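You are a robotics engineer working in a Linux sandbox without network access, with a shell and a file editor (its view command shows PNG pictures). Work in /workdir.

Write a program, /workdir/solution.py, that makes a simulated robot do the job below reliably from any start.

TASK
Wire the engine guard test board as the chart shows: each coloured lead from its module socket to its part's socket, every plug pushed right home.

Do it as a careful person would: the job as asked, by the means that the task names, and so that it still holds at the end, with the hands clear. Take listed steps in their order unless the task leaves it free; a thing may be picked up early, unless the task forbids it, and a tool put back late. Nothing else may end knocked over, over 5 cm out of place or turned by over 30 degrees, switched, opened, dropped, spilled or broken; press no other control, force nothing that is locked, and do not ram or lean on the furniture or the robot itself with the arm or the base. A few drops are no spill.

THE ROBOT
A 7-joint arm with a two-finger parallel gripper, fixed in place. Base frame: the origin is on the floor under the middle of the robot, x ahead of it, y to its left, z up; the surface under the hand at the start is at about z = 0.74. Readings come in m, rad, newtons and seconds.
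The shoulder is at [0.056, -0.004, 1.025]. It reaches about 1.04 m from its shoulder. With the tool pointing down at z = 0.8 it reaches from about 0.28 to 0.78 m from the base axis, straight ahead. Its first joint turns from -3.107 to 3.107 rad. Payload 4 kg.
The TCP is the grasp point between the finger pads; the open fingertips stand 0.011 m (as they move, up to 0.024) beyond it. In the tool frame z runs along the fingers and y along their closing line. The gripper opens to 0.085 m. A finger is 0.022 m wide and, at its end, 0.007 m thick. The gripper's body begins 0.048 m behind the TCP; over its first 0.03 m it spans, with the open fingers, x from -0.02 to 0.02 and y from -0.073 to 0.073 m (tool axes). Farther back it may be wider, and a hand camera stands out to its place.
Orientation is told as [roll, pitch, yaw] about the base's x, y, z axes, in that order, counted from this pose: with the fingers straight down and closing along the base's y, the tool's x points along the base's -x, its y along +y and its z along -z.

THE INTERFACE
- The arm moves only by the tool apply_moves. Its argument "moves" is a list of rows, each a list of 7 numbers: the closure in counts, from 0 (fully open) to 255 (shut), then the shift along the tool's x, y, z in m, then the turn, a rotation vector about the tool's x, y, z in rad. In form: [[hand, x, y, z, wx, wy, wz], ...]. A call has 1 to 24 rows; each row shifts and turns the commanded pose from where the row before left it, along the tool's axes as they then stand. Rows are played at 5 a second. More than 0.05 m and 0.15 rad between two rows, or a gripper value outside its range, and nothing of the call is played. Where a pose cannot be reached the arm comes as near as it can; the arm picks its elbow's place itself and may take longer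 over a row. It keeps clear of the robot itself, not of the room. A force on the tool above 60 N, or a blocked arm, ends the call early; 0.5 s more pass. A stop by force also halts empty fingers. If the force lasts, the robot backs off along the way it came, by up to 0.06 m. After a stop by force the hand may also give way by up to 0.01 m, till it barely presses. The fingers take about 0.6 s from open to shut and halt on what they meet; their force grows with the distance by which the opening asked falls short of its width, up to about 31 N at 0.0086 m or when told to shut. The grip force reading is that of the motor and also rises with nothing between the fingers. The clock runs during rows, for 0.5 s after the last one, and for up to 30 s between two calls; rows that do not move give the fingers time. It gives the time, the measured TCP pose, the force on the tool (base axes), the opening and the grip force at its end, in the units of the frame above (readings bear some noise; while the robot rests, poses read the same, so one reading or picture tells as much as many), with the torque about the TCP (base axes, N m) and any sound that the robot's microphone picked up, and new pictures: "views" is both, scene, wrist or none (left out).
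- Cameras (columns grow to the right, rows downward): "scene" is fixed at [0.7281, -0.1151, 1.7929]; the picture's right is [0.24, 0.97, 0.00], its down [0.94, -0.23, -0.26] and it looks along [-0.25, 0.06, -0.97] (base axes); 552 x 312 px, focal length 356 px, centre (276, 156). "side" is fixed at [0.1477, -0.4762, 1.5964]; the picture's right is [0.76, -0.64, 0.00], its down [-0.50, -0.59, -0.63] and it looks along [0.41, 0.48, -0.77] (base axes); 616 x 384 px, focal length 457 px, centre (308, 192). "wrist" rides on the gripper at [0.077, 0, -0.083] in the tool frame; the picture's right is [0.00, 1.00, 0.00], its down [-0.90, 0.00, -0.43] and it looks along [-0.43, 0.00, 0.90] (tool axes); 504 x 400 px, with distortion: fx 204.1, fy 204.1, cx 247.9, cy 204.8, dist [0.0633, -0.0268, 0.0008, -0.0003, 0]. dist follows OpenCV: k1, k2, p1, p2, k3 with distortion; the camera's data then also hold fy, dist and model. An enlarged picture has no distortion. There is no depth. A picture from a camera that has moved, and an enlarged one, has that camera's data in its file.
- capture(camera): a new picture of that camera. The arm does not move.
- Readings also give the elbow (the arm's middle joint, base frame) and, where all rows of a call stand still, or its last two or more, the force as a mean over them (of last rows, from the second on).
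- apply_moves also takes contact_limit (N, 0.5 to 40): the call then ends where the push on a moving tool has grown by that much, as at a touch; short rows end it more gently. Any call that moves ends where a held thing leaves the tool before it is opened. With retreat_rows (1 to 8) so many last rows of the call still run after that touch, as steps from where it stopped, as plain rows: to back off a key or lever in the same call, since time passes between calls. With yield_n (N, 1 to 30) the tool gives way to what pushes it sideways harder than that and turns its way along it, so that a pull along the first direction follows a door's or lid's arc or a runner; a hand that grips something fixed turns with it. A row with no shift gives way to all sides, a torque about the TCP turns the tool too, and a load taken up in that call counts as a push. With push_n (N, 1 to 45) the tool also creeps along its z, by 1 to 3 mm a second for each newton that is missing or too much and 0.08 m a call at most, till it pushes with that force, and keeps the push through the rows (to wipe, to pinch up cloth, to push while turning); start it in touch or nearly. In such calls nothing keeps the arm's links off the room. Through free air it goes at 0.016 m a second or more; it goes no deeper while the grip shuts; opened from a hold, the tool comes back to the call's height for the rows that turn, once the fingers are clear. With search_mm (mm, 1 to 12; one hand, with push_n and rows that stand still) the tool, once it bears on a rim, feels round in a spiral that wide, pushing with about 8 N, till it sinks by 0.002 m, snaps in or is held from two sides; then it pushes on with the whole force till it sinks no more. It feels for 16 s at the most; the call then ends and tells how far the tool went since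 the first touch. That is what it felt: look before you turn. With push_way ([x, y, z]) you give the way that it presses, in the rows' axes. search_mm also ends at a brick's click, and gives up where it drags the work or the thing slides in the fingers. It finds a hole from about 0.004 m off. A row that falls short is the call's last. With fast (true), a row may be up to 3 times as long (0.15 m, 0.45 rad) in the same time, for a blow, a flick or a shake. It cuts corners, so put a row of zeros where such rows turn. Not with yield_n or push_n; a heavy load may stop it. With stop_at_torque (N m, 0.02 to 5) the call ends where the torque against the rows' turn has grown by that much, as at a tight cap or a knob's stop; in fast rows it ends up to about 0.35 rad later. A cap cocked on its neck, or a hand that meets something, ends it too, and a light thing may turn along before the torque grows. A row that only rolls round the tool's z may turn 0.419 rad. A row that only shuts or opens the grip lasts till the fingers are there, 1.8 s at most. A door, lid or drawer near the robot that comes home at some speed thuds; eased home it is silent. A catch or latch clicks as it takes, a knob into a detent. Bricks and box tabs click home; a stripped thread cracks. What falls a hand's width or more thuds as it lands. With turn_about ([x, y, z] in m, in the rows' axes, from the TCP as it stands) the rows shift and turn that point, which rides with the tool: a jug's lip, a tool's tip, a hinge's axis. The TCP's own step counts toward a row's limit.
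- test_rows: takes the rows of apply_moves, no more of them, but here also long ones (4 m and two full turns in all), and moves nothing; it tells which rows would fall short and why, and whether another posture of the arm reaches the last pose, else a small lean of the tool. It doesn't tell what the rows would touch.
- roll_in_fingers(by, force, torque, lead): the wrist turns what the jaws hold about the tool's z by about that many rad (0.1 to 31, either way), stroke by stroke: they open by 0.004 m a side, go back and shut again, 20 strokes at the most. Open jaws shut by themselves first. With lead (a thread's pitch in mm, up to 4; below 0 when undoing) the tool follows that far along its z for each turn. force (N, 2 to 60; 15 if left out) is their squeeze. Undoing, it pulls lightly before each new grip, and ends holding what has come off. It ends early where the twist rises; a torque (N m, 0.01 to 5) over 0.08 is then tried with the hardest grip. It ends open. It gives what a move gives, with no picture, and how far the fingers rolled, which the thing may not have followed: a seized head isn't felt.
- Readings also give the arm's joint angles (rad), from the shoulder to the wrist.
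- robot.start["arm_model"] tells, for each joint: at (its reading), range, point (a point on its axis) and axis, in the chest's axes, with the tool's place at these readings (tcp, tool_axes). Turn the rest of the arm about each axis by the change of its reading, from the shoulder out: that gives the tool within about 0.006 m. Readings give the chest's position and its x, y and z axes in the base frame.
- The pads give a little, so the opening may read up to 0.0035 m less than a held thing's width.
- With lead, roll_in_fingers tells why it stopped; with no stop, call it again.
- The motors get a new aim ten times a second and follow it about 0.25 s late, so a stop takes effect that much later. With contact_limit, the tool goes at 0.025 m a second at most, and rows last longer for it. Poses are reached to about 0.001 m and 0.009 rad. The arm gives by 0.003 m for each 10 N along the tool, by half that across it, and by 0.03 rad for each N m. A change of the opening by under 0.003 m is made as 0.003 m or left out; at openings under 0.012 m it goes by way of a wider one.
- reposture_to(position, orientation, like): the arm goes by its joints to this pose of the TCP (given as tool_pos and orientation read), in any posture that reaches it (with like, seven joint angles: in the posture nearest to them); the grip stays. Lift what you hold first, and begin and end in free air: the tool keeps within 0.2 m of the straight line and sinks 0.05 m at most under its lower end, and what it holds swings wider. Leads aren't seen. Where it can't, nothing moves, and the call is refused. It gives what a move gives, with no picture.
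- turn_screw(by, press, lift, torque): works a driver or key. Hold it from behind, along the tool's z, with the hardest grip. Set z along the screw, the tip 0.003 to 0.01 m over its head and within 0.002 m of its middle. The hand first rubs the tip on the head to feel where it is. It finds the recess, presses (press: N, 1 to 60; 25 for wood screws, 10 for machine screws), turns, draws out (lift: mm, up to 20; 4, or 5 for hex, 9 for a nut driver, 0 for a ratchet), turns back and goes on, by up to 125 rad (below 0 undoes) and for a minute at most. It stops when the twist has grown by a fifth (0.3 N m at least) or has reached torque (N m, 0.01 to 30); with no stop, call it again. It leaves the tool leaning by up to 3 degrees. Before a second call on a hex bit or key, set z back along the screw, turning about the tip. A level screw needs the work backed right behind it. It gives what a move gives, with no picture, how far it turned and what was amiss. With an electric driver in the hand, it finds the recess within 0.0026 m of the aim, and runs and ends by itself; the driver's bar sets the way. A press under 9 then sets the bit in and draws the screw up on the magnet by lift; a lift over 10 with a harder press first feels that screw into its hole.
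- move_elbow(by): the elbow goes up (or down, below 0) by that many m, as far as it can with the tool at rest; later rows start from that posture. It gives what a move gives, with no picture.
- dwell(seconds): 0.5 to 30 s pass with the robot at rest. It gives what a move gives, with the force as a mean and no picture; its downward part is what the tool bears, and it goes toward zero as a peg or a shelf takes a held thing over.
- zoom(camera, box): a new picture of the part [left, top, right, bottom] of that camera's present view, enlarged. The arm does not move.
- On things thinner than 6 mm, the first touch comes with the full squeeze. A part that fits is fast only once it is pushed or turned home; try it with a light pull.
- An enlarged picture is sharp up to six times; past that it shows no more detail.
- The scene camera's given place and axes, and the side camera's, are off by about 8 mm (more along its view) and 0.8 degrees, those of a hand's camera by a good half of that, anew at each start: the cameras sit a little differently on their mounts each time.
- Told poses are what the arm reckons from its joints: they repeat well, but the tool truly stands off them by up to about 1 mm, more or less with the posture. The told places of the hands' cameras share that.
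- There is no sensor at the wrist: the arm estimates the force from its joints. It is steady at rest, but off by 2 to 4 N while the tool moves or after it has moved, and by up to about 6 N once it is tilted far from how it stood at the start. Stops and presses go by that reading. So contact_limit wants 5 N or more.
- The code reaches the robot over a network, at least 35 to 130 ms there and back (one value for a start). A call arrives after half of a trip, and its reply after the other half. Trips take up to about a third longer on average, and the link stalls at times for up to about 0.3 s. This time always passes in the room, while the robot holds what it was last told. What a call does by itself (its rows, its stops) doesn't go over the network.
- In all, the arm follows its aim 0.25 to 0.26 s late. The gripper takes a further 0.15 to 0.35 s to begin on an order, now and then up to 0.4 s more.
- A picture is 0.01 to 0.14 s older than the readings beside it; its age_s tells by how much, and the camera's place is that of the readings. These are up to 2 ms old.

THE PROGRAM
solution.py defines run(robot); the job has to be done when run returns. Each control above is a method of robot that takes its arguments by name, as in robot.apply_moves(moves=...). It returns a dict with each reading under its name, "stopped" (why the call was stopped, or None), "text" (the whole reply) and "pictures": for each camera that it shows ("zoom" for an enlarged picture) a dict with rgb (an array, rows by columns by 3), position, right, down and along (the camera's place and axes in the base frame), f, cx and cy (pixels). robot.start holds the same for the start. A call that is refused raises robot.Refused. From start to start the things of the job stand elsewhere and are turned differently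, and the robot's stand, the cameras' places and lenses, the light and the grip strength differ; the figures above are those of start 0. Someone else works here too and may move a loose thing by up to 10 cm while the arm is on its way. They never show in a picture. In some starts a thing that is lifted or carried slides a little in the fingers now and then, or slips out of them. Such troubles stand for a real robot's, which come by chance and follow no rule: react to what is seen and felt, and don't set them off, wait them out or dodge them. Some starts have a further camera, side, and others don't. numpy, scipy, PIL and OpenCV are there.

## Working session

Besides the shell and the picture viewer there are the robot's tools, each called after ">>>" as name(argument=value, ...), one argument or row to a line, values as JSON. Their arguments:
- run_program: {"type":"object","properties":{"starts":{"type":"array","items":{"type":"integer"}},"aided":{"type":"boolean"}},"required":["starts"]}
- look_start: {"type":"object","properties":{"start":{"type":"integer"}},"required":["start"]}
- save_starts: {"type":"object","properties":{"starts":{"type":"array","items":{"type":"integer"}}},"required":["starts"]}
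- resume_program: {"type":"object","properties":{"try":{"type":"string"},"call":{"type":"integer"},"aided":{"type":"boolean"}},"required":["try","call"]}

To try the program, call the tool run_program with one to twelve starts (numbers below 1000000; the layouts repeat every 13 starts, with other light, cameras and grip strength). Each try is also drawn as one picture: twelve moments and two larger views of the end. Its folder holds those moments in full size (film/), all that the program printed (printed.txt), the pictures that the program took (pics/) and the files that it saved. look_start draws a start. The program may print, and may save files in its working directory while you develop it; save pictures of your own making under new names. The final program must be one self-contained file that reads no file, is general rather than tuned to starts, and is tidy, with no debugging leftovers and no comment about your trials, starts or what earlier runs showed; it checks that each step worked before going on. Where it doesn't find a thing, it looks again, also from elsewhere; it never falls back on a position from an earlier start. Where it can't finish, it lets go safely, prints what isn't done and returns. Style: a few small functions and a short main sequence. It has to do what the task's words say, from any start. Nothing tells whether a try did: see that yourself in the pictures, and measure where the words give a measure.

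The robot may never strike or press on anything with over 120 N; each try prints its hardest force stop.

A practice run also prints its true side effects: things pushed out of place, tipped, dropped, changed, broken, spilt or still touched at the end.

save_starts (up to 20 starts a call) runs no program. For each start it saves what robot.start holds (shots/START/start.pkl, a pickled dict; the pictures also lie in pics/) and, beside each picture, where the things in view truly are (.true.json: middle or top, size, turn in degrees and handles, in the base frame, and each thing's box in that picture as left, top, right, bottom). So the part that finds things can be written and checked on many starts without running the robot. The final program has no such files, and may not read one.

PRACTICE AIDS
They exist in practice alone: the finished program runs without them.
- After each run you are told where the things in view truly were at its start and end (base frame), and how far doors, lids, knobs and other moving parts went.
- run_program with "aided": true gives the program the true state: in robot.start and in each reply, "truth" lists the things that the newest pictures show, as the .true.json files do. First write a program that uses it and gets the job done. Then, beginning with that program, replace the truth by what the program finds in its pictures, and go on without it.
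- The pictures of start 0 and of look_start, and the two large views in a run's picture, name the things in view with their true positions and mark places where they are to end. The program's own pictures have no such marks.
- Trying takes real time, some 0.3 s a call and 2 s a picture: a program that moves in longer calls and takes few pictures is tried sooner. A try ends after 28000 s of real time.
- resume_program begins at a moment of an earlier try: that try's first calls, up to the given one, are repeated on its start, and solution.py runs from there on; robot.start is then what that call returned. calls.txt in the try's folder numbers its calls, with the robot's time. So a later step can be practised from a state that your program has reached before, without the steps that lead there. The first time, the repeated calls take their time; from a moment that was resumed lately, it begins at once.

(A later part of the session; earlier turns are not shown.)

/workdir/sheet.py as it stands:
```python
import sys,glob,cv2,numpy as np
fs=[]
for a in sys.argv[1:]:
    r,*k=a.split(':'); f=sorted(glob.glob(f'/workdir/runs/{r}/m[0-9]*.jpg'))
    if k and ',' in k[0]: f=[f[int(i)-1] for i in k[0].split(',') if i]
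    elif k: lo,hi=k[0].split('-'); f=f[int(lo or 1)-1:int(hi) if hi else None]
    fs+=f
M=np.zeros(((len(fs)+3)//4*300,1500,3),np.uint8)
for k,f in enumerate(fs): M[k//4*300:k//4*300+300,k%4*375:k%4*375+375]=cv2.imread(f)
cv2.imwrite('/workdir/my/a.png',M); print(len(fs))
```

>>> run_program(
  starts=[35,36,37,38,39,40,41,42,43,44,45,46],
)

```text
start 35: the program ran to its end; ended at 2990 s after 1782 calls; force stops 0; side effects: none; picture: runs/025_start35/film.png
truly, at the start (base frame, m): green test lead middle [0.477, 0.113, 0.777]; green test plug middle [0.426, 0.105, 0.746], turned -83.0 degrees; green test plug middle [0.549, 0.134, 0.746], turned 108.0 degrees; black test lead middle [0.597, 0.217, 0.761]; black test plug middle [0.608, 0.142, 0.747], turned 64.0 degrees; black test plug middle [0.631, 0.177, 0.77], turned 90.0 degrees; blue test lead middle [0.735, 0.155, 0.774]; blue test plug middle [0.669, 0.139, 0.752], turned 79.0 degrees; blue test plug middle [0.748, 0.254, 0.747], turned -85.0 degrees; yellow test lead middle [0.425, -0.216, 0.744]; yellow test plug middle [0.373, -0.232, 0.746], turned -136.0 degrees; yellow test plug middle [0.408, -0.157, 0.748], turned 75.0 degrees; red test lead middle [0.61, -0.376, 0.752]; red test plug middle [0.589, -0.297, 0.77], turned -90.0 degrees; red test plug middle [0.631, -0.297, 0.77], turned -90.0 degrees; white test lead middle [0.73, -0.324, 0.766]
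truly, at the end (base frame, m): green test lead middle [0.536, 0.017, 0.787]; green test plug middle [0.62, 0.009, 0.775], turned 178.0 degrees; green test plug middle [0.545, -0.03, 0.775], turned 164.0 degrees; black test lead middle [0.526, -0.224, 0.782]; black test plug middle [0.62, -0.174, 0.775], turned 173.0 degrees; black test plug middle [0.546, -0.202, 0.775], turned -150.0 degrees; blue test lead middle [0.52, -0.119, 0.794]; blue test plug middle [0.545, -0.09, 0.775], turned -156.0 degrees; blue test plug middle [0.62, -0.129, 0.775], turned 179.0 degrees; yellow test lead middle [0.57, 0.109, 0.771]; yellow test plug middle [0.62, 0.055, 0.775], turned -179.0 degrees; yellow test plug middle [0.545, 0.081, 0.775], turned 176.0 degrees; red test lead middle [0.509, -0.097, 0.779]; red test plug middle [0.62, -0.083, 0.775], turned 178.0 degrees; red test plug middle [0.545, -0.146, 0.775], turned -157.0 degrees; white test lead middle [0.568, 0.02, 0.786]
plugged 12 clock 2990.3

start 36: the program ran to its end; ended at 2064 s after 1275 calls; force stops 1, the hardest at 60 N; side effects: none; picture: runs/025_start36/film.png
truly, at the start (base frame, m): green test lead middle [0.587, 0.198, 0.749]; green test plug middle [0.553, 0.114, 0.747], turned 109.0 degrees; green test plug middle [0.647, 0.127, 0.77], turned 90.0 degrees; black test lead middle [0.745, 0.157, 0.762]; black test plug middle [0.689, 0.127, 0.77], turned 90.0 degrees; black test plug middle [0.743, 0.089, 0.747], turned -95.0 degrees; blue test lead middle [0.857, 0.183, 0.748]; blue test plug middle [0.773, 0.128, 0.77], turned 89.0 degrees; blue test plug middle [0.891, 0.141, 0.746], turned -38.0 degrees; yellow test lead middle [0.575, -0.416, 0.747]; yellow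 test plug middle [0.547, -0.382, 0.746], turned 142.0 degrees; yellow test plug middle [0.647, -0.347, 0.77], turned -90.0 degrees; red test lead middle [0.71, -0.426, 0.752]; red test plug middle [0.689, -0.347, 0.77], turned -90.0 degrees; red test plug middle [0.731, -0.347, 0.77], turned -90.0 degrees; white test lead middle [0.827, -0.413, 0.755]
truly, at the end (base frame, m): green test lead middle [0.633, -0.015, 0.782]; green test plug middle [0.72, -0.041, 0.775], turned -179.0 degrees; green test plug middle [0.645, -0.08, 0.775], turned 156.0 degrees; black test lead middle [0.617, -0.239, 0.776]; black test plug middle [0.646, -0.252, 0.775], turned -157.0 degrees; black test plug middle [0.721, -0.222, 0.775], turned 143.0 degrees; blue test lead middle [0.618, -0.143, 0.791]; blue test plug middle [0.646, -0.14, 0.775], turned -152.0 degrees; blue test plug middle [0.72, -0.177, 0.775], turned 162.0 degrees; yellow test lead middle [0.637, 0.074, 0.779]; yellow test plug middle [0.72, 0.007, 0.775], turned 164.0 degrees; yellow test plug middle [0.645, 0.032, 0.775], turned 160.0 degrees; red test lead middle [0.619, -0.155, 0.795]; red test plug middle [0.645, -0.196, 0.775], turned -157.0 degrees; red test plug middle [0.72, -0.133, 0.775], turned 179.0 degrees; white test lead middle [0.64, -0.014, 0.777]
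plugged 12 clock 2063.8

start 37: the program ran to its end; ended at 10332 s after 6412 calls; force stops 0; side effects: none; picture: runs/025_start37/film.png
truly, at the start (base frame, m): green test lead middle [0.441, 0.118, 0.756]; green test plug middle [0.381, 0.117, 0.747], turned 77.0 degrees; green test plug middle [0.402, 0.014, 0.747], turned 44.0 degrees; black test lead middle [0.644, 0.201, 0.763]; black test plug middle [0.589, 0.177, 0.77], turned 90.0 degrees; black test plug middle [0.641, 0.145, 0.747], turned -90.0 degrees; blue test lead middle [0.67, 0.278, 0.749]; blue test plug middle [0.673, 0.178, 0.77], turned 90.0 degrees; blue test plug middle [0.755, 0.257, 0.747], turned 124.0 degrees; yellow test lead middle [0.526, -0.376, 0.752]; yellow test plug middle [0.505, -0.297, 0.77], turned -90.0 degrees; yellow test plug middle [0.547, -0.297, 0.77], turned -90.0 degrees; red test lead middle [0.61, -0.376, 0.751]; red test plug middle [0.589, -0.297, 0.77], turned -90.0 degrees; red test plug middle [0.631, -0.297, 0.77], turned -91.0 degrees; white test lead middle [0.644, -0.295, 0.768]
truly, at the end (base frame, m): green test lead middle [0.351, -0.18, 0.748]; green test plug middle [0.346, -0.073, 0.749], turned -45.0 degrees; green test plug middle [0.304, -0.307, 0.748], turned 65.0 degrees; black test lead middle [0.642, 0.203, 0.758]; black test plug middle [0.587, 0.177, 0.77], turned 100.0 degrees; black test plug middle [0.648, 0.145, 0.747], turned -88.0 degrees; blue test lead middle [0.551, -0.197, 0.787]; blue test plug middle [0.62, -0.175, 0.775], turned -180.0 degrees; blue test plug middle [0.545, -0.146, 0.775], turned -158.0 degrees; yellow test lead middle [0.537, 0.026, 0.79]; yellow test plug middle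 [0.545, 0.026, 0.775], turned 160.0 degrees; yellow test plug middle [0.62, 0.009, 0.775], turned -178.0 degrees; red test lead middle [0.265, -0.391, 0.748]; red test plug middle [0.297, -0.454, 0.752], turned -60.0 degrees; red test plug middle [0.288, -0.265, 0.746], turned -94.0 degrees; white test lead middle [0.521, -0.034, 0.777]
Not done: the green lead isn't home in its module socket.
Not done: the red lead isn't home in its module socket.
Not done: the black lead isn't home in its module socket.
Not done: the green lead isn't home in its part socket.
Not done: the red lead isn't home in its part socket.
Not done: the black lead isn't home in its part socket.
plugged 6 clock 10332.3

start 38: the program ran to its end; ended at 2725 s after 1651 calls; force stops 0; side effects: none; picture: runs/025_start38/film.png
truly, at the start (base frame, m): green test lead middle [0.38, 0.16, 0.746]; green test plug middle [0.368, 0.083, 0.747], turned 136.0 degrees; green test plug middle [0.437, 0.091, 0.747], turned 74.0 degrees; black test lead middle [0.61, 0.206, 0.752]; black test plug middle [0.589, 0.127, 0.77], turned 90.0 degrees; black test plug middle [0.631, 0.127, 0.77], turned 90.0 degrees; blue test lead middle [0.669, 0.188, 0.759]; blue test plug middle [0.665, 0.106, 0.77], turned 24.0 degrees; blue test plug middle [0.757, 0.205, 0.747], turned -180.0 degrees; yellow test lead middle [0.468, -0.296, 0.757]; yellow test plug middle [0.412, -0.248, 0.747], turned -50.0 degrees; yellow test plug middle [0.46, -0.206, 0.746], turned -64.0 degrees; red test lead middle [0.588, -0.391, 0.754]; red test plug middle [0.561, -0.303, 0.748], turned -79.0 degrees; red test plug middle [0.631, -0.347, 0.77], turned -90.0 degrees; white test lead middle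 [0.694, -0.426, 0.752]
truly, at the end (base frame, m): green test lead middle [0.522, -0.018, 0.786]; green test plug middle [0.545, -0.08, 0.775], turned 161.0 degrees; green test plug middle [0.62, -0.041, 0.775], turned -180.0 degrees; black test lead middle [0.536, -0.289, 0.782]; black test plug middle [0.62, -0.225, 0.775], turned -179.0 degrees; black test plug middle [0.545, -0.252, 0.775], turned -159.0 degrees; blue test lead middle [0.531, -0.199, 0.791]; blue test plug middle [0.545, -0.14, 0.775], turned -156.0 degrees; blue test plug middle [0.62, -0.179, 0.775], turned -179.0 degrees; yellow test lead middle [0.545, 0.04, 0.783]; yellow test plug middle [0.545, 0.032, 0.775], turned 157.0 degrees; yellow test plug middle [0.62, 0.005, 0.775], turned -179.0 degrees; red test lead middle [0.534, -0.161, 0.787]; red test plug middle [0.62, -0.133, 0.775], turned 179.0 degrees; red test plug middle [0.545, -0.196, 0.775], turned -159.0 degrees; white test lead middle [0.552, -0.035, 0.783]
plugged 12 clock 2725.2

start 39: the program ran to its end; ended at 2635 s after 1532 calls; force stops 1, the hardest at 60 N; side effects: none; picture: runs/025_start39/film.png
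truly, at the start (base frame, m): green test lead middle [0.416, 0.11, 0.745]; green test plug middle [0.324, 0.171, 0.747], turned 17.0 degrees; green test plug middle [0.407, 0.061, 0.746], turned -127.0 degrees; black test lead middle [0.642, 0.21, 0.761]; black test plug middle [0.589, 0.177, 0.77], turned 90.0 degrees; black test plug middle [0.632, 0.145, 0.748], turned -84.0 degrees; blue test lead middle [0.694, 0.256, 0.752]; blue test plug middle [0.673, 0.177, 0.77], turned 90.0 degrees; blue test plug middle [0.715, 0.177, 0.77], turned 90.0 degrees; yellow test lead middle [0.526, -0.376, 0.752]; yellow test plug middle [0.505, -0.297, 0.77], turned -90.0 degrees; yellow test plug middle [0.547, -0.297, 0.77], turned -90.0 degrees; red test lead middle [0.597, -0.317, 0.765]; red test plug middle [0.589, -0.268, 0.769], turned 75.0 degrees; red test plug middle [0.631, -0.297, 0.77], turned -90.0 degrees; white test lead middle [0.715, -0.365, 0.751]
truly, at the end (base frame, m): green test lead middle [0.513, 0.014, 0.786]; green test plug middle [0.62, 0.009, 0.775], turned 179.0 degrees; green test plug middle [0.545, -0.03, 0.775], turned 158.0 degrees; black test lead middle [0.528, -0.171, 0.779]; black test plug middle [0.545, -0.202, 0.775], turned -157.0 degrees; black test plug middle [0.62, -0.174, 0.775], turned 177.0 degrees; blue test lead middle [0.515, -0.103, 0.788]; blue test plug middle [0.545, -0.09, 0.775], turned -156.0 degrees; blue test plug middle [0.62, -0.129, 0.775], turned 179.0 degrees; yellow test lead middle [0.565, 0.116, 0.771]; yellow test plug middle [0.545, 0.082, 0.775], turned 155.0 degrees; yellow test plug middle [0.62, 0.055, 0.775], turned 179.0 degrees; red test lead middle [0.527, -0.146, 0.783]; red test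 plug middle [0.62, -0.083, 0.775], turned -178.0 degrees; red test plug middle [0.545, -0.146, 0.775], turned -155.0 degrees; white test lead middle [0.538, 0.037, 0.78]
plugged 12 clock 2634.7

start 40: the program ran to its end; ended at 2597 s after 1542 calls; force stops 1, the hardest at 60 N; side effects: none; picture: runs/025_start40/film.png
truly, at the start (base frame, m): green test lead middle [0.427, 0.249, 0.751]; green test plug middle [0.371, 0.213, 0.746], turned -48.0 degrees; green test plug middle [0.436, 0.191, 0.747], turned 98.0 degrees; black test lead middle [0.59, 0.282, 0.786]; black test plug middle [0.579, 0.232, 0.746], turned 90.0 degrees; black test plug middle [0.645, 0.233, 0.747], turned 87.0 degrees; blue test lead middle [0.714, 0.366, 0.749]; blue test plug middle [0.673, 0.277, 0.77], turned 90.0 degrees; blue test plug middle [0.756, 0.309, 0.747], turned 46.0 degrees; yellow test lead middle [0.486, -0.25, 0.748]; yellow test plug middle [0.422, -0.157, 0.747], turned -59.0 degrees; yellow test plug middle [0.547, -0.197, 0.77], turned -90.0 degrees; red test lead middle [0.632, -0.242, 0.762]; red test plug middle [0.589, -0.197, 0.77], turned -90.0 degrees; red test plug middle [0.645, -0.161, 0.747], turned -119.0 degrees; white test lead middle [0.694, -0.275, 0.752]
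truly, at the end (base frame, m): green test lead middle [0.543, 0.071, 0.781]; green test plug middle [0.546, 0.072, 0.775], turned 138.0 degrees; green test plug middle [0.62, 0.109, 0.775], turned 179.0 degrees; black test lead middle [0.527, -0.109, 0.773]; black test plug middle [0.545, -0.102, 0.775], turned -158.0 degrees; black test plug middle [0.62, -0.075, 0.775], turned 180.0 degrees; blue test lead middle [0.538, 0.002, 0.785]; blue test plug middle [0.545, 0.01, 0.775], turned -157.0 degrees; blue test plug middle [0.62, -0.029, 0.775], turned 179.0 degrees; yellow test lead middle [0.529, 0.179, 0.791]; yellow test plug middle [0.62, 0.155, 0.775], turned 179.0 degrees; yellow test plug middle [0.545, 0.182, 0.775], turned 156.0 degrees; red test lead middle [0.542, -0.064, 0.786]; red test plug middle [0.545, -0.046, 0.775], turned -157.0 degrees; red test plug middle [0.62, 0.017, 0.775], turned 180.0 degrees; white test lead middle [0.508, 0.099, 0.785]
plugged 12 clock 2596.9

start 41: the program ran to its end; ended at 2280 s after 1377 calls; force stops 0; side effects: none; picture: runs/025_start41/film.png
truly, at the start (base frame, m): green test lead middle [0.537, 0.253, 0.751]; green test plug middle [0.487, 0.187, 0.746], turned -35.0 degrees; green test plug middle [0.597, 0.227, 0.77], turned 90.0 degrees; black test lead middle [0.693, 0.255, 0.758]; black test plug middle [0.639, 0.227, 0.77], turned 90.0 degrees; black test plug middle [0.67, 0.189, 0.748], turned -75.0 degrees; blue test lead middle [0.702, 0.266, 0.759]; blue test plug middle [0.709, 0.184, 0.752], turned 93.0 degrees; blue test plug middle [0.765, 0.227, 0.77], turned 90.0 degrees; yellow test lead middle [0.514, -0.285, 0.752]; yellow test plug middle [0.433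, -0.301, 0.747], turned -34.0 degrees; yellow test plug middle [0.491, -0.194, 0.746], turned -106.0 degrees; red test lead middle [0.66, -0.326, 0.752]; red test plug middle [0.639, -0.247, 0.77], turned -90.0 degrees; red test plug middle [0.681, -0.247, 0.77], turned -90.0 degrees; white test lead middle [0.771, -0.306, 0.754]
truly, at the end (base frame, m): green test lead middle [0.57, 0.08, 0.784]; green test plug middle [0.67, 0.059, 0.775], turned 180.0 degrees; green test plug middle [0.595, 0.02, 0.775], turned 156.0 degrees; black test lead middle [0.577, -0.144, 0.776]; black test plug middle [0.596, -0.152, 0.775], turned -153.0 degrees; black test plug middle [0.67, -0.125, 0.775], turned 179.0 degrees; blue test lead middle [0.597, -0.078, 0.801]; blue test plug middle [0.67, -0.079, 0.775], turned -180.0 degrees; blue test plug middle [0.595, -0.04, 0.775], turned -157.0 degrees; yellow test lead middle [0.591, 0.171, 0.781]; yellow test plug middle [0.67, 0.105, 0.775], turned -180.0 degrees; yellow test plug middle [0.595, 0.132, 0.775], turned 156.0 degrees; red test lead middle [0.576, -0.085, 0.794]; red test plug middle [0.595, -0.096, 0.775], turned -156.0 degrees; red test plug middle [0.67, -0.033, 0.775], turned -179.0 degrees; white test lead middle [0.588, 0.085, 0.781]
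plugged 12 clock 2279.8

start 42: the program ran to its end; ended at 11448 s after 6559 calls; force stops 4, the hardest at 73 N; side effects: none; picture: runs/025_start42/film.png
truly, at the start (base frame, m): green test lead middle [0.541, 0.238, 0.749]; green test plug middle [0.466, 0.188, 0.746], turned 17.0 degrees; green test plug middle [0.535, 0.159, 0.77], turned 57.0 degrees; black test lead middle [0.611, 0.197, 0.766]; black test plug middle [0.597, 0.142, 0.747], turned -94.0 degrees; black test plug middle [0.63, 0.14, 0.75], turned 105.0 degrees; blue test lead middle [0.696, 0.137, 0.787]; blue test plug middle [0.71, 0.138, 0.746], turned -71.0 degrees; blue test plug middle [0.759, 0.126, 0.746], turned 146.0 degrees; yellow test lead middle [0.524, -0.389, 0.748]; yellow test plug middle [0.451, -0.334, 0.747], turned -73.0 degrees; yellow test plug middle [0.547, -0.297, 0.77], turned -91.0 degrees; red test lead middle [0.574, -0.327, 0.761]; red test plug middle [0.564, -0.264, 0.746], turned 107.0 degrees; red test plug middle [0.631, -0.297, 0.77], turned -90.0 degrees; white test lead middle [0.687, -0.391, 0.748]
truly, at the end (base frame, m): green test lead middle [0.528, -0.04, 0.787]; green test plug middle [0.62, 0.009, 0.775], turned 179.0 degrees; green test plug middle [0.545, -0.03, 0.775], turned 159.0 degrees; black test lead middle [0.437, -0.279, 0.755]; black test plug middle [0.545, -0.202, 0.778], turned -156.0 degrees; black test plug middle [0.305, -0.306, 0.747], turned -32.0 degrees; blue test lead middle [0.54, -0.15, 0.78]; blue test plug middle [0.621, -0.126, 0.775], turned 151.0 degrees; blue test plug middle [0.546, -0.091, 0.775], turned -140.0 degrees; yellow test lead middle [0.528, 0.111, 0.789];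 yellow test plug middle [0.62, 0.055, 0.775], turned 179.0 degrees; yellow test plug middle [0.545, 0.082, 0.775], turned 159.0 degrees; red test lead middle [0.533, -0.134, 0.793]; red test plug middle [0.62, -0.083, 0.775], turned 179.0 degrees; red test plug middle [0.545, -0.146, 0.775], turned -158.0 degrees; white test lead middle [0.549, 0.035, 0.781]
Not done: the black lead isn't home in its module socket.
Not done: the black lead isn't home in its part socket.
plugged 10 clock 11448.4

start 43: the program ran to its end; ended at 8279 s after 5188 calls; force stops 1, the hardest at 60 N; side effects: none; picture: runs/025_start43/film.png
truly, at the start (base frame, m): green test lead middle [0.526, 0.356, 0.752]; green test plug middle [0.505, 0.277, 0.77], turned 90.0 degrees; green test plug middle [0.547, 0.277, 0.77], turned 90.0 degrees; black test lead middle [0.638, 0.324, 0.756]; black test plug middle [0.589, 0.277, 0.77], turned 90.0 degrees; black test plug middle [0.648, 0.238, 0.748], turned 73.0 degrees; blue test lead middle [0.689, 0.367, 0.749]; blue test plug middle [0.673, 0.278, 0.77], turned 90.0 degrees; blue test plug middle [0.759, 0.309, 0.747], turned 116.0 degrees; yellow test lead middle [0.526, -0.276, 0.752]; yellow test plug middle [0.505, -0.197, 0.77], turned -90.0 degrees; yellow test plug middle [0.547, -0.197, 0.77], turned -90.0 degrees; red test lead middle [0.61, -0.276, 0.752]; red test plug middle [0.589, -0.197, 0.77], turned -90.0 degrees; red test plug middle [0.631, -0.197, 0.77], turned -90.0 degrees; white test lead middle [0.747, -0.156, 0.782]
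truly, at the end (base frame, m): green test lead middle [0.456, -0.053, 0.768]; green test plug middle [0.546, 0.015, 0.775], turned 151.0 degrees; green test plug middle [0.343, -0.084, 0.746], turned 4.0 degrees; black test lead middle [0.399, -0.287, 0.745]; black test plug middle [0.383, -0.365, 0.754], turned 104.0 degrees; black test plug middle [0.308, -0.226, 0.752], turned -33.0 degrees; blue test lead middle [0.534, -0.108, 0.811]; blue test plug middle [0.546, -0.047, 0.775], turned -139.0 degrees; blue test plug middle [0.62, -0.075, 0.775], turned -174.0 degrees; yellow test lead middle [0.525, 0.144, 0.793]; yellow test plug middle [0.545, 0.126, 0.775], turned 160.0 degrees; yellow test plug middle [0.62, 0.109, 0.775], turned -178.0 degrees; red test lead middle [0.55, -0.107, 0.787]; red test plug middle [0.62, -0.029, 0.775], turned -180.0 degrees; red test plug middle [0.545, -0.102, 0.775], turned -158.0 degrees; white test lead middle [0.432, 0.117, 0.778]
Not done: the green lead isn't home in its module socket.
Not done: the white lead isn't home in its module socket.
Not done: the black lead isn't home in its module socket.
Not done: the black lead isn't home in its part socket.
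plugged 8 clock 8278.9

start 44: the program ran to its end; ended at 2513 s after 1544 calls; force stops 2, the hardest at 60 N; side effects: none; picture: runs/025_start44/film.png
truly, at the start (base frame, m): green test lead middle [0.575, 0.192, 0.754]; green test plug middle [0.534, 0.147, 0.746], turned -104.0 degrees; green test plug middle [0.647, 0.177, 0.77], turned 90.0 degrees; black test lead middle [0.71, 0.256, 0.752]; black test plug middle [0.689, 0.177, 0.77], turned 90.0 degrees; black test plug middle [0.731, 0.177, 0.77], turned 90.0 degrees; blue test lead middle [0.836, 0.183, 0.756]; blue test plug middle [0.79, 0.144, 0.747], turned -86.0 degrees; blue test plug middle [0.842, 0.223, 0.746], turned 123.0 degrees; yellow test lead middle [0.665, -0.307, 0.761]; yellow test plug middle [0.574, -0.307, 0.747], turned -9.0 degrees; yellow test plug middle [0.671, -0.261, 0.746], turned 78.0 degrees; red test lead middle [0.71, -0.376, 0.752]; red test plug middle [0.689, -0.297, 0.77], turned -90.0 degrees; red test plug middle [0.731, -0.297, 0.77], turned -90.0 degrees; white test lead middle [0.853, -0.367, 0.749]
truly, at the end (base frame, m): green test lead middle [0.631, 0.023, 0.776]; green test plug middle [0.72, 0.011, 0.775], turned 164.0 degrees; green test plug middle [0.645, -0.03, 0.775], turned 160.0 degrees; black test lead middle [0.611, -0.175, 0.787]; black test plug middle [0.646, -0.202, 0.775], turned -156.0 degrees; black test plug middle [0.72, -0.175, 0.775], turned 180.0 degrees; blue test lead middle [0.634, -0.154, 0.778]; blue test plug middle [0.72, -0.129, 0.775], turned 179.0 degrees; blue test plug middle [0.645, -0.09, 0.775], turned -156.0 degrees; yellow test lead middle [0.662, 0.102, 0.792]; yellow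 test plug middle [0.645, 0.082, 0.775], turned 155.0 degrees; yellow test plug middle [0.727, 0.06, 0.775], turned 66.0 degrees; red test lead middle [0.65, -0.127, 0.788]; red test plug middle [0.728, -0.087, 0.775], turned -54.0 degrees; red test plug middle [0.645, -0.146, 0.775], turned -155.0 degrees; white test lead middle [0.611, -0.007, 0.798]
plugged 12 clock 2512.8

start 45: the program ran to its end; ended at 2717 s after 1614 calls; force stops 2, the hardest at 60 N; side effects: none; picture: runs/025_start45/film.png
truly, at the start (base frame, m): green test lead middle [0.398, -0.063, 0.748]; green test plug middle [0.331, -0.011, 0.746], turned -94.0 degrees; green test plug middle [0.404, 0.026, 0.747], turned -74.0 degrees; black test lead middle [0.61, 0.206, 0.752]; black test plug middle [0.589, 0.127, 0.77], turned 90.0 degrees; black test plug middle [0.631, 0.127, 0.77], turned 90.0 degrees; blue test lead middle [0.694, 0.206, 0.752]; blue test plug middle [0.673, 0.127, 0.77], turned 90.0 degrees; blue test plug middle [0.715, 0.127, 0.77], turned 90.0 degrees; yellow test lead middle [0.538, -0.379, 0.759]; yellow test plug middle [0.441, -0.358, 0.747], turned 17.0 degrees; yellow test plug middle [0.552, -0.307, 0.747], turned -102.0 degrees; red test lead middle [0.628, -0.372, 0.762]; red test plug middle [0.589, -0.347, 0.77], turned -90.0 degrees; red test plug middle [0.626, -0.311, 0.746], turned 81.0 degrees; white test lead middle [0.678, -0.368, 0.76]
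truly, at the end (base frame, m): green test lead middle [0.518, -0.063, 0.787]; green test plug middle [0.545, -0.08, 0.775], turned 158.0 degrees; green test plug middle [0.62, -0.041, 0.775], turned 180.0 degrees; black test lead middle [0.522, -0.257, 0.795]; black test plug middle [0.545, -0.252, 0.775], turned -161.0 degrees; black test plug middle [0.62, -0.225, 0.775], turned -179.0 degrees; blue test lead middle [0.553, -0.186, 0.792]; blue test plug middle [0.62, -0.179, 0.775], turned 180.0 degrees; blue test plug middle [0.545, -0.14, 0.775], turned -157.0 degrees; yellow test lead middle [0.53, 0.026, 0.776]; yellow test plug middle [0.545, 0.03, 0.775], turned 175.0 degrees; yellow test plug middle [0.62, 0.005, 0.775], turned 180.0 degrees; red test lead middle [0.552, -0.166, 0.802]; red test plug middle [0.545, -0.196, 0.775], turned -159.0 degrees; red test plug middle [0.628, -0.129, 0.775], turned 54.0 degrees; white test lead middle [0.539, -0.017, 0.783]
plugged 12 clock 2716.5

start 46: the program ran to its end; ended at 2858 s after 1653 calls; force stops 0; side effects: none; picture: runs/025_start46/film.png
truly, at the start (base frame, m): green test lead middle [0.473, 0.246, 0.749]; green test plug middle [0.445, 0.189, 0.748], turned 174.0 degrees; green test plug middle [0.547, 0.177, 0.77], turned 90.0 degrees; black test lead middle [0.61, 0.256, 0.752]; black test plug middle [0.589, 0.177, 0.77], turned 90.0 degrees; black test plug middle [0.631, 0.177, 0.77], turned 90.0 degrees; blue test lead middle [0.71, 0.205, 0.755]; blue test plug middle [0.679, 0.135, 0.75], turned -124.0 degrees; blue test plug middle [0.775, 0.222, 0.746], turned 42.0 degrees; yellow test lead middle [0.543, -0.329, 0.758]; yellow test plug middle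 [0.505, -0.297, 0.77], turned -93.0 degrees; yellow test plug middle [0.535, -0.258, 0.749], turned 130.0 degrees; red test lead middle [0.611, -0.376, 0.752]; red test plug middle [0.589, -0.297, 0.77], turned -87.0 degrees; red test plug middle [0.631, -0.297, 0.77], turned -90.0 degrees; white test lead middle [0.714, -0.374, 0.75]
truly, at the end (base frame, m): green test lead middle [0.584, 0.006, 0.792]; green test plug middle [0.62, 0.009, 0.775], turned -180.0 degrees; green test plug middle [0.545, -0.03, 0.775], turned 156.0 degrees; black test lead middle [0.545, -0.232, 0.781]; black test plug middle [0.545, -0.202, 0.775], turned -159.0 degrees; black test plug middle [0.62, -0.175, 0.775], turned 179.0 degrees; blue test lead middle [0.53, -0.123, 0.796]; blue test plug middle [0.545, -0.09, 0.775], turned -157.0 degrees; blue test plug middle [0.62, -0.129, 0.775], turned -179.0 degrees; yellow test lead middle [0.54, 0.062, 0.785]; yellow test plug middle [0.545, 0.082, 0.775], turned 160.0 degrees; yellow test plug middle [0.629, 0.059, 0.775], turned 47.0 degrees; red test lead middle [0.519, -0.097, 0.775]; red test plug middle [0.545, -0.146, 0.775], turned -157.0 degrees; red test plug middle [0.62, -0.083, 0.775], turned -179.0 degrees; white test lead middle [0.542, 0.035, 0.782]
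plugged 12 clock 2858.2
```

```bash
cd /workdir; python summ.py 025
```

```text
025_start35 31 8gre:L 8gre:I+ 6yel:I+ 7whi:I+ 10red:L 10red:I+ 11bla:I+ 9blu:I+ 4blu:I+ 5bla:L 5bla:0 11bla:I[POP][POP]+ INSPECT[press]+++[press]++ 9blu:xL 9blu:I+ 4blu:I+ 5bla:Ip2+ 3red:I+ 2whi:L 2whi:xI+ 0yel:L 0yel:L 0yel:I+ 1gre:L 1gre:L 1gre:L 1gre:I[reach][take] 1gre:L 1gre:L 1gre:I+ INSPECT++++++++++++
025_start36 21 8gre:I+ 7whi:I+ 6yel:I+ 11bla:I+ 10red:L 10red:I+ 9blu:I+ 4blu:L 4blu:L 4blu:L 4blu:L 4blu:I+ 3red:I+ 5bla:L 5bla:I+ 0yel:I+ 2whi:L 2whi:xL 2whi:I+ 1gre:I+ INSPECT++++++++++++
025_start37 71 8gre:I[take] 8gre:I[pin] 8gre:I[pin] 8gre:I[pin] 7whi:xxxxxI[pin] 7whi:I[pin] 7whi:Ip7[press] 7whi:xxxxI[take] 6yel:xI[carry] 6yel:I[pin] 6yel:I[pin] 6yel:I[pin] 11bla:xxxL[take] 11bla:L[take] 11bla:L[take] 11bla:L[take] 10red:I[carry] 10red:I[pin] 10red:I[pin] 10red:Ip6+ 9blu:I[pin] 9blu:I[pin] 9blu:I[pin] 9blu:I[pin] 9blu:L 9blu:Ip4+ 6yel:xI[pin] 6yel:I[pin] 6yel:I[pin] 6yel:I[pin] 8gre:I[pin] 8gre:I[pin] 8gre:I[pin] 8gre:I[pin] 7whi:xxxxI[take] 7whi:xxxxxxxxxxL 7whi:I[pin] 7whi:Ip6+ 11bla:C[take] 11bla:C[take] 11bla:C[take] 11bla:C[take] 2whi:xI+ 4blu:I+ 3red:L 3red:L 3red:L 3red:I[take] 3red:0 10red:I[POP][POP][take] INSPECT+[press]++ 10red:xC 10red:L 10red:I[pin] 4blu:xI+ 6yel:I[pin] 6yel:I[pin] 6yel:I[pin] 6yel:Ip6+ 0yel:I+ 8gre:I[pin] 8gre:L 8gre:I[pin] 8gre:I[pin] 10red:[reach]I[pin] 10red:L 10red:I[pin] 10red:I[pin] 11bla:L[take] 11bla:L[take] 11bla:L[take]
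025_start38 26 8gre:I+ 7whi:L 7whi:Ip5[press] 7whi:xI[take] 7whi:xI[take] 6yel:I+ 11bla:L 11bla:Ip2+ 10red:I+ 9blu:I+ 7whi:xL[take] 7whi:xL 7whi:I+ 2whi:L[take] 2whi:L[take] 2whi:L[take] 2whi:C[carry] 2whi:I+ 4blu:I+ 3red:I+ 5bla:L 5bla:Ip2+ 0yel:I+ 1gre:L 1gre:I+ INSPECT++++++++++++
025_start39 27 8gre:I+ 7whi:I+ 6yel:xL 6yel:I+ 10red:I+ 11bla:I+ 9blu:L 9blu:I+ 4blu:I+ 5bla:L 5bla:L 5bla:xL 5bla:xL 5bla:I+ 3red:L 3red:L 3red:L 3red:I+ 0yel:L 0yel:L 0yel:I[reach][carry] 0yel:I+ 2whi:L 2whi:L 2whi:I+ 1gre:I+ INSPECT++++++++++++
025_start40 24 8gre:L 8gre:I+ 7whi:L 7whi:Ip8[press] 7whi:xxxI+ 6yel:I+ 10red:I+ 9blu:I+ 11bla:C[take] 11bla:C 11bla:I+ 5bla:L 5bla:L 5bla:L 5bla:I+ 4blu:L 4blu:L 4blu:I+ 3red:I+ 0yel:L 0yel:I+ 2whi:I+ 1gre:I+ INSPECT++++++++++++
025_start41 23 8gre:I+ 6yel:L 6yel:Ip2+ 7whi:I+ 11bla:I+ 10red:L 10red:Ip2+ 9blu:I+ 4blu:I+ 3red:L 3red:I+ 5bla:xC[take] 5bla:L 5bla:L 5bla:I+ 2whi:L 2whi:I+ 0yel:L 0yel:I+ 1gre:L 1gre:L 1gre:I+ INSPECT++++++++++++
025_start42 111 8gre:I+ 7whi:I+ 6yel:I+ 10red:I+ 11bla:C 11bla:xL 11bla:xI+ 9blu:C 9blu:I+ 4blu:L[carry] 4blu:I[take] 4blu:L 4blu:Ip2+ 5bla:0 11bla:I[POP]+ INSPECT+++++++ 5bla:0 11bla:I[POP][press] INSPECT++++++ 11bla:I[POP][press] INSPECT++++++ 11bla:I[POP]+ INSPECT+++++++ 5bla:0 11bla:I[POP][press] INSPECT++++++ 3red:L 3red:L 3red:L 3red:L 3red:I+ 0yel:L 0yel:L 0yel:I+ 2whi:I+ 1gre:I+ 11bla:I[POP][press] INSPECT++++++++++ 11bla:I[POP][press] INSPECT++++++++++ 11bla:xI[POP][press] INSPECT++++++++++ 11bla:I[POP][press] INSPECT++++++++++ 11bla:I[POP][press] INSPECT++++++++++ 11bla:I[POP][press] INSPECT++++++++++ 11bla:I[POP][press] INSPECT++++++++++ 11bla:I[POP][press] INSPECT++++++++++ 11bla:I[POP][press] INSPECT++++++++++ 11bla:I[POP][press] INSPECT++++++++++ 11bla:I[POP][press] INSPECT++++++++++ 11bla:I[POP][press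] INSPECT++++++++++ 11bla:I[POP][press] INSPECT++++++++++ 11bla:I[POP][press] INSPECT++++++++++ 11bla:I[POP]+ INSPECT+++++++++++ 5bla:0 11bla:I[POP][press] INSPECT++++++++++ 11bla:I[POP][press] INSPECT++++++++++ 11bla:I[POP][press] INSPECT++++++++++ 11bla:I[POP][press] INSPECT++++++++++ 11bla:I[POP][press] INSPECT++++++++++ 11bla:I[POP][press] INSPECT++++++++++ 11bla:I[POP][press] INSPECT++++++++++ 11bla:I[POP][press] INSPECT++++++++++ 11bla:I[POP][press] INSPECT++++++++++ 11bla:I[POP][press] INSPECT++++++++++ 11bla:I[POP][press] INSPECT++++++++++ 11bla:I[POP][press] INSPECT++++++++++ 11bla:I[POP][press] INSPECT++++++++++ 11bla:I[POP][press] INSPECT++++++++++ 11bla:I[POP][press] INSPECT++++++++++ 11bla:I[POP][press] INSPECT++++++++++ 11bla:I[POP][press] INSPECT++++++++++ 11bla:I[POP][press] INSPECT++++++++++ 11bla:I[POP]+ INSPECT+++++++++++ 5bla:0 11bla:I[POP]+ INSPECT+++++++++++ 5bla:0 11bla:I[POP][press] INSPECT++++++++++
025_start43 73 8gre:I[carry] 8gre:I+ 7whi:xxxx0 7whi:xxxxxC 7whi:Ip2+ 11bla:xxxxxxC 11bla:xxxxxxI[press] 11bla:L[take] 11bla:xxxxxxL 10red:I+ 6yel:xI[carry] 6yel:xI+ 9blu:I+ 11bla:I[pin] 11bla:I[pin] 11bla:xI[reach][reach][reach][reach][reach][take] 11bla:I[pin] 4blu:L 4blu:L[take] 4blu:L 4blu:I[reach][reach][reach][take] 4blu:I[pin][THUD] 4blu:L 4blu:L 4blu:Ip3+ 0yel:L 0yel:I[pin] 0yel:I[pin] 0yel:Ip5+ 3red:I[pin] 3red:Ip7+ 2whi:xxxI[pin] 2whi:L 2whi:L 2whi:I[slip][take] 2whi:L 2whi:xxxxI[pin] 2whi:C[carry] 2whi:L 1gre:L 1gre:I[pin] 1gre:L 1gre:L 1gre:C[POP][take] INSPECT+++++[press]++ 8gre:xI[take] 8gre:L[POP][THUD][carry] INSPECT++++[press]++ 7whi:xxxxxxxxxxxC 7whi:L 7whi:I+ 8gre:L[take] 8gre:L[take] 8gre:L 8gre:I+ 1gre:I[pin] 1gre:I[take] 1gre:I[take] 11bla:xI[THUD][slip][carry] 11bla:xxxxxxxC 11bla:xxxxxxxL 11bla:xL 1gre:I[take] 1gre:I[take] 1gre:I[take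] 1gre:C[POP] INSPECT+++++[press]++ 8gre:xL[THUD] 8gre:Ip2+ 1gre:L 1gre:I[pin] 1gre:I[take] 1gre:I[take]
025_start44 25 8gre:Ip2+ 7whi:I+ 6yel:L 6yel:Ip2+ 11bla:L 11bla:I+ 10red:L 10red:I+ 9blu:C 9blu:I+ 4blu:L 4blu:I+ 3red:I[press] 3red:I[POP]+ INSPECT++++++++ 5bla:L 5bla:I+ 0yel:I[press] 0yel:I[POP]+ INSPECT++++++++++ 2whi:I+ 1gre:L 1gre:L 1gre:I+ INSPECT++++++++++++
025_start45 27 8gre:L 8gre:I+ 7whi:L 7whi:I+ 6yel:L 6yel:I+ 11bla:L 11bla:I+ 10red:Ip3[press] 10red:I+ 9blu:L 9blu:I+ 4blu:I+ 3red:L 3red:L 3red:L 3red:I[press] 3red:I[POP]+ INSPECT++++++++ 5bla:L 5bla:I+ 0yel:I+ 2whi:L 2whi:xL 2whi:I+ 1gre:I+ INSPECT++++++++++++
025_start46 27 8gre:I+ 7whi:xxI+ 6yel:I+ 11bla:L 11bla:I+ 10red:L 10red:I+ 9blu:L 9blu:L[POP] INSPECT+[press]+++ 7whi:xxI[take] 9blu:I[take] 9blu:I+ 7whi:I[take] 7whi:xI[THUD]+ 2whi:I+ 4blu:I+ 3red:I+ 5bla:L 5bla:L 5bla:I+ 0yel:I[press] 0yel:I[POP]+ INSPECT+++++++++++ 1gre:L 1gre:I+ INSPECT++++++++++++
```

```bash
cd /workdir; for s in 35 36 37 38 39 40 41 42 43 44 45 46; do head -1 runs/025_start$s/log.txt | cut -c1-95; done; sed -n 2,42p runs/025_start37/log.txt | cut -c1-260; python sheet.py 025_start37:1-20
```

```text
[57] bench [ 0.6089 -0.0598  0.77  ] [ 0.0002  0.002  -0.0036 -0.0065 -0.0017 -0.0057] ['yellow
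[55] bench [ 0.7103 -0.1099  0.7705] [ 0.0049  0.0003 -0.0084  0.0005 -0.0028  0.0008] ['yellow
[49] bench [ 0.61   -0.1058  0.7702] [-0.0002 -0.0066  0.014   0.001   0.0104 -0.0048] ['yellow
[50] bench [ 0.6097 -0.11    0.7703] [ 0.0006 -0.0014 -0.0041  0.0021  0.0033  0.0044] ['yellow
[74] bench [ 0.6103 -0.0599  0.7701] [ 0.001  -0.0034  0.0023  0.0039  0.0031 -0.0031] ['yellow
[58] bench [0.6096 0.04   0.7701] [ 0.0003 -0.0036  0.0029 -0.0045  0.0004  0.0022] ['yellow', 
[60] bench [ 0.6595 -0.0099  0.7703] [-0.0003  0.0001 -0.0086 -0.0052 -0.0007 -0.0008] ['yellow
[49] bench [ 0.61   -0.06    0.7704] [ 0.0048  0.0041 -0.0011 -0.0062 -0.0089  0.0038] ['yellow
[70] bench [ 0.6095 -0.0156  0.77  ] [-0.0034 -0.0056  0.0144 -0.0088 -0.0026 -0.0003] ['yellow
[72] bench [ 0.7107 -0.0596  0.7706] [-0.0011 -0.0019  0.0044  0.0054  0.0031 -0.0072] ['yellow
[64] bench [ 0.61   -0.1097  0.7703] [ 0.      0.0031  0.0015  0.0028 -0.0114  0.    ] ['yellow
[49] bench [ 0.6103 -0.0597  0.7703] [-0.001  -0.0008 -0.0105 -0.0048  0.0025 -0.0027] ['yellow
[80] seen {'yellow': ['-68,-211,-21', '-115,-211,-21', '-91,-201,-20'], 'green': ['-209,112,-20', '-209,116,-19', '-226,219,-19', '-106,73,28'], 'white': ['-115,218,5', '-88,215,-20', '-99,87,28', '69,-8,26', '113,-182,-19', '-119,-138,28'], 'red': ['27,-211,-
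[80] == socket 8 green call 45
[102]   examine green -209,116,-20 4 -215,120,-24 tilt91 pin134 slv44/-2
[117]   examine green -225,218,-19 4 -234,220,-24 tilt90 pin168 slv78/2
[124]   plan insert  cost-9 at -205,213,-6 lean45 spin168 slant45 open0.03 sleeve157
[146]   take False 0.03 [(864.5, 0, 2), (784.5, -1, 2), (769.1, 12, 3), (769.1, 12, 2), (789.1, -4, 3), (858.9, -4, 1)]
[146]   -> not yet
[157] == socket 8 green call 93
[176]   examine green -209,116,-19 4 -215,120,-24 tilt91 pin134 slv44/-1
[192]   examine green -225,218,-19 4 -234,220,-24 tilt89 pin167 slv77/2
[202]   plan insert  cost-8 at -206,213,-4 lean34 spin-13 slant-55 open0.03 sleeve157
[219]   take True 0.0135 
[240]   carry True 0.0135 -68,11,94
[316]   start_pin False 25/2/1 18/9/2 18/14/2 25/1/1 18/10/2 18/14/3 25/1/1 18/9/1 18/15/2 25/0/2 18/9/2 18/13/3 25/1/1 17/9/2 17/13/2 25/1/2 17/10/1 17/13/1 25/1/2 17/9/1 17/12/1 25/1/2 17/9/1 17/14/0 26/1/2 17/9/2 17/13/1 25/-1/3 17/10/1 25/0/3 17/9/2 25/2/2
[338]   laid at -245,285,-1 pin 160 slv 70
[338]   -> not yet
[348] == socket 8 green call 205
[368]   examine green -335,105,-20 4 -344,107,-24 tilt90 pin157 slv67/1
[392]   examine green -251,291,-19 4 -261,290,-24 tilt90 pin-176 slv94/-7
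[399]   plan insert  cost-9 at -231,292,-6 lean45 spin4 slant-45 open0.03 sleeve157
[416]   take True 0.0132 
[438]   carry True 0.0132 -65,11,95
[506]   start_pin False 25/2/0 18/9/1 18/14/1 25/0/1 18/8/1 18/13/2 25/1/2 18/10/1 25/0/1 18/10/2 26/1/1 18/11/2 25/0/1 18/11/1 25/2/1 18/10/4 18/13/4 26/-1/2 18/10/1 26/1/2 18/10/3 18/13/2 25/0/1 18/8/3 18/12/2 26/-1/1 18/10/2 25/-1/2 18/8/2 18/13/0 26/-2/1 1
[528]   laid at -193,282,1 pin -120 slv 149
[528]   -> not yet
[539] == socket 8 green call 314
[558]   examine green -292,90,-20 4 -283,93,-24 tilt92 pin25 slv115/-4
[577]   examine green -201,267,-19 4 -205,259,-24 tilt90 pin-117 slv153/-3
[583]   plan insert  cost-9 at -191,287,-7 lean52 spin-117 slant38 open0.03 sleeve157
[603]   take True 0.0135 
[629]   carry True 0.0135 -65,13,96
[704]   start_pin False 25/3/1 17/9/2 17/13/4 25/-2/2 17/8/1 25/0/2 17/9/1 17/13/3 25/1/1 17/10/3 17/13/1 25/-1/2 17/8/2 17/12/2 25/0/0 17/9/2 17/14/3 25/0/2 17/8/1 17/13/2 25/1/0 17/9/1 17/13/1 25/-1/1 17/8/1 17/13/3 25/1/2 17/10/1 25/1/0 17/9/4 17/12/2 24/0/
[724]   laid at -180,246,-2 pin -90 slv 180
[724]   -> not yet
[732] == socket 7 white call 429
[747]   examine white 63,232,9 4 None
[763]   examine white -98,87,28 4 None
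[774]   examine white 70,-8,26 4 None
[785]   examine white 112,-197,-21 4 105,-186,-4 tilt1 pin-51 slv-96/1
[809]   examine white -89,98,23 4 None
[830]   examine white -119,-138,28 4 None
20
```

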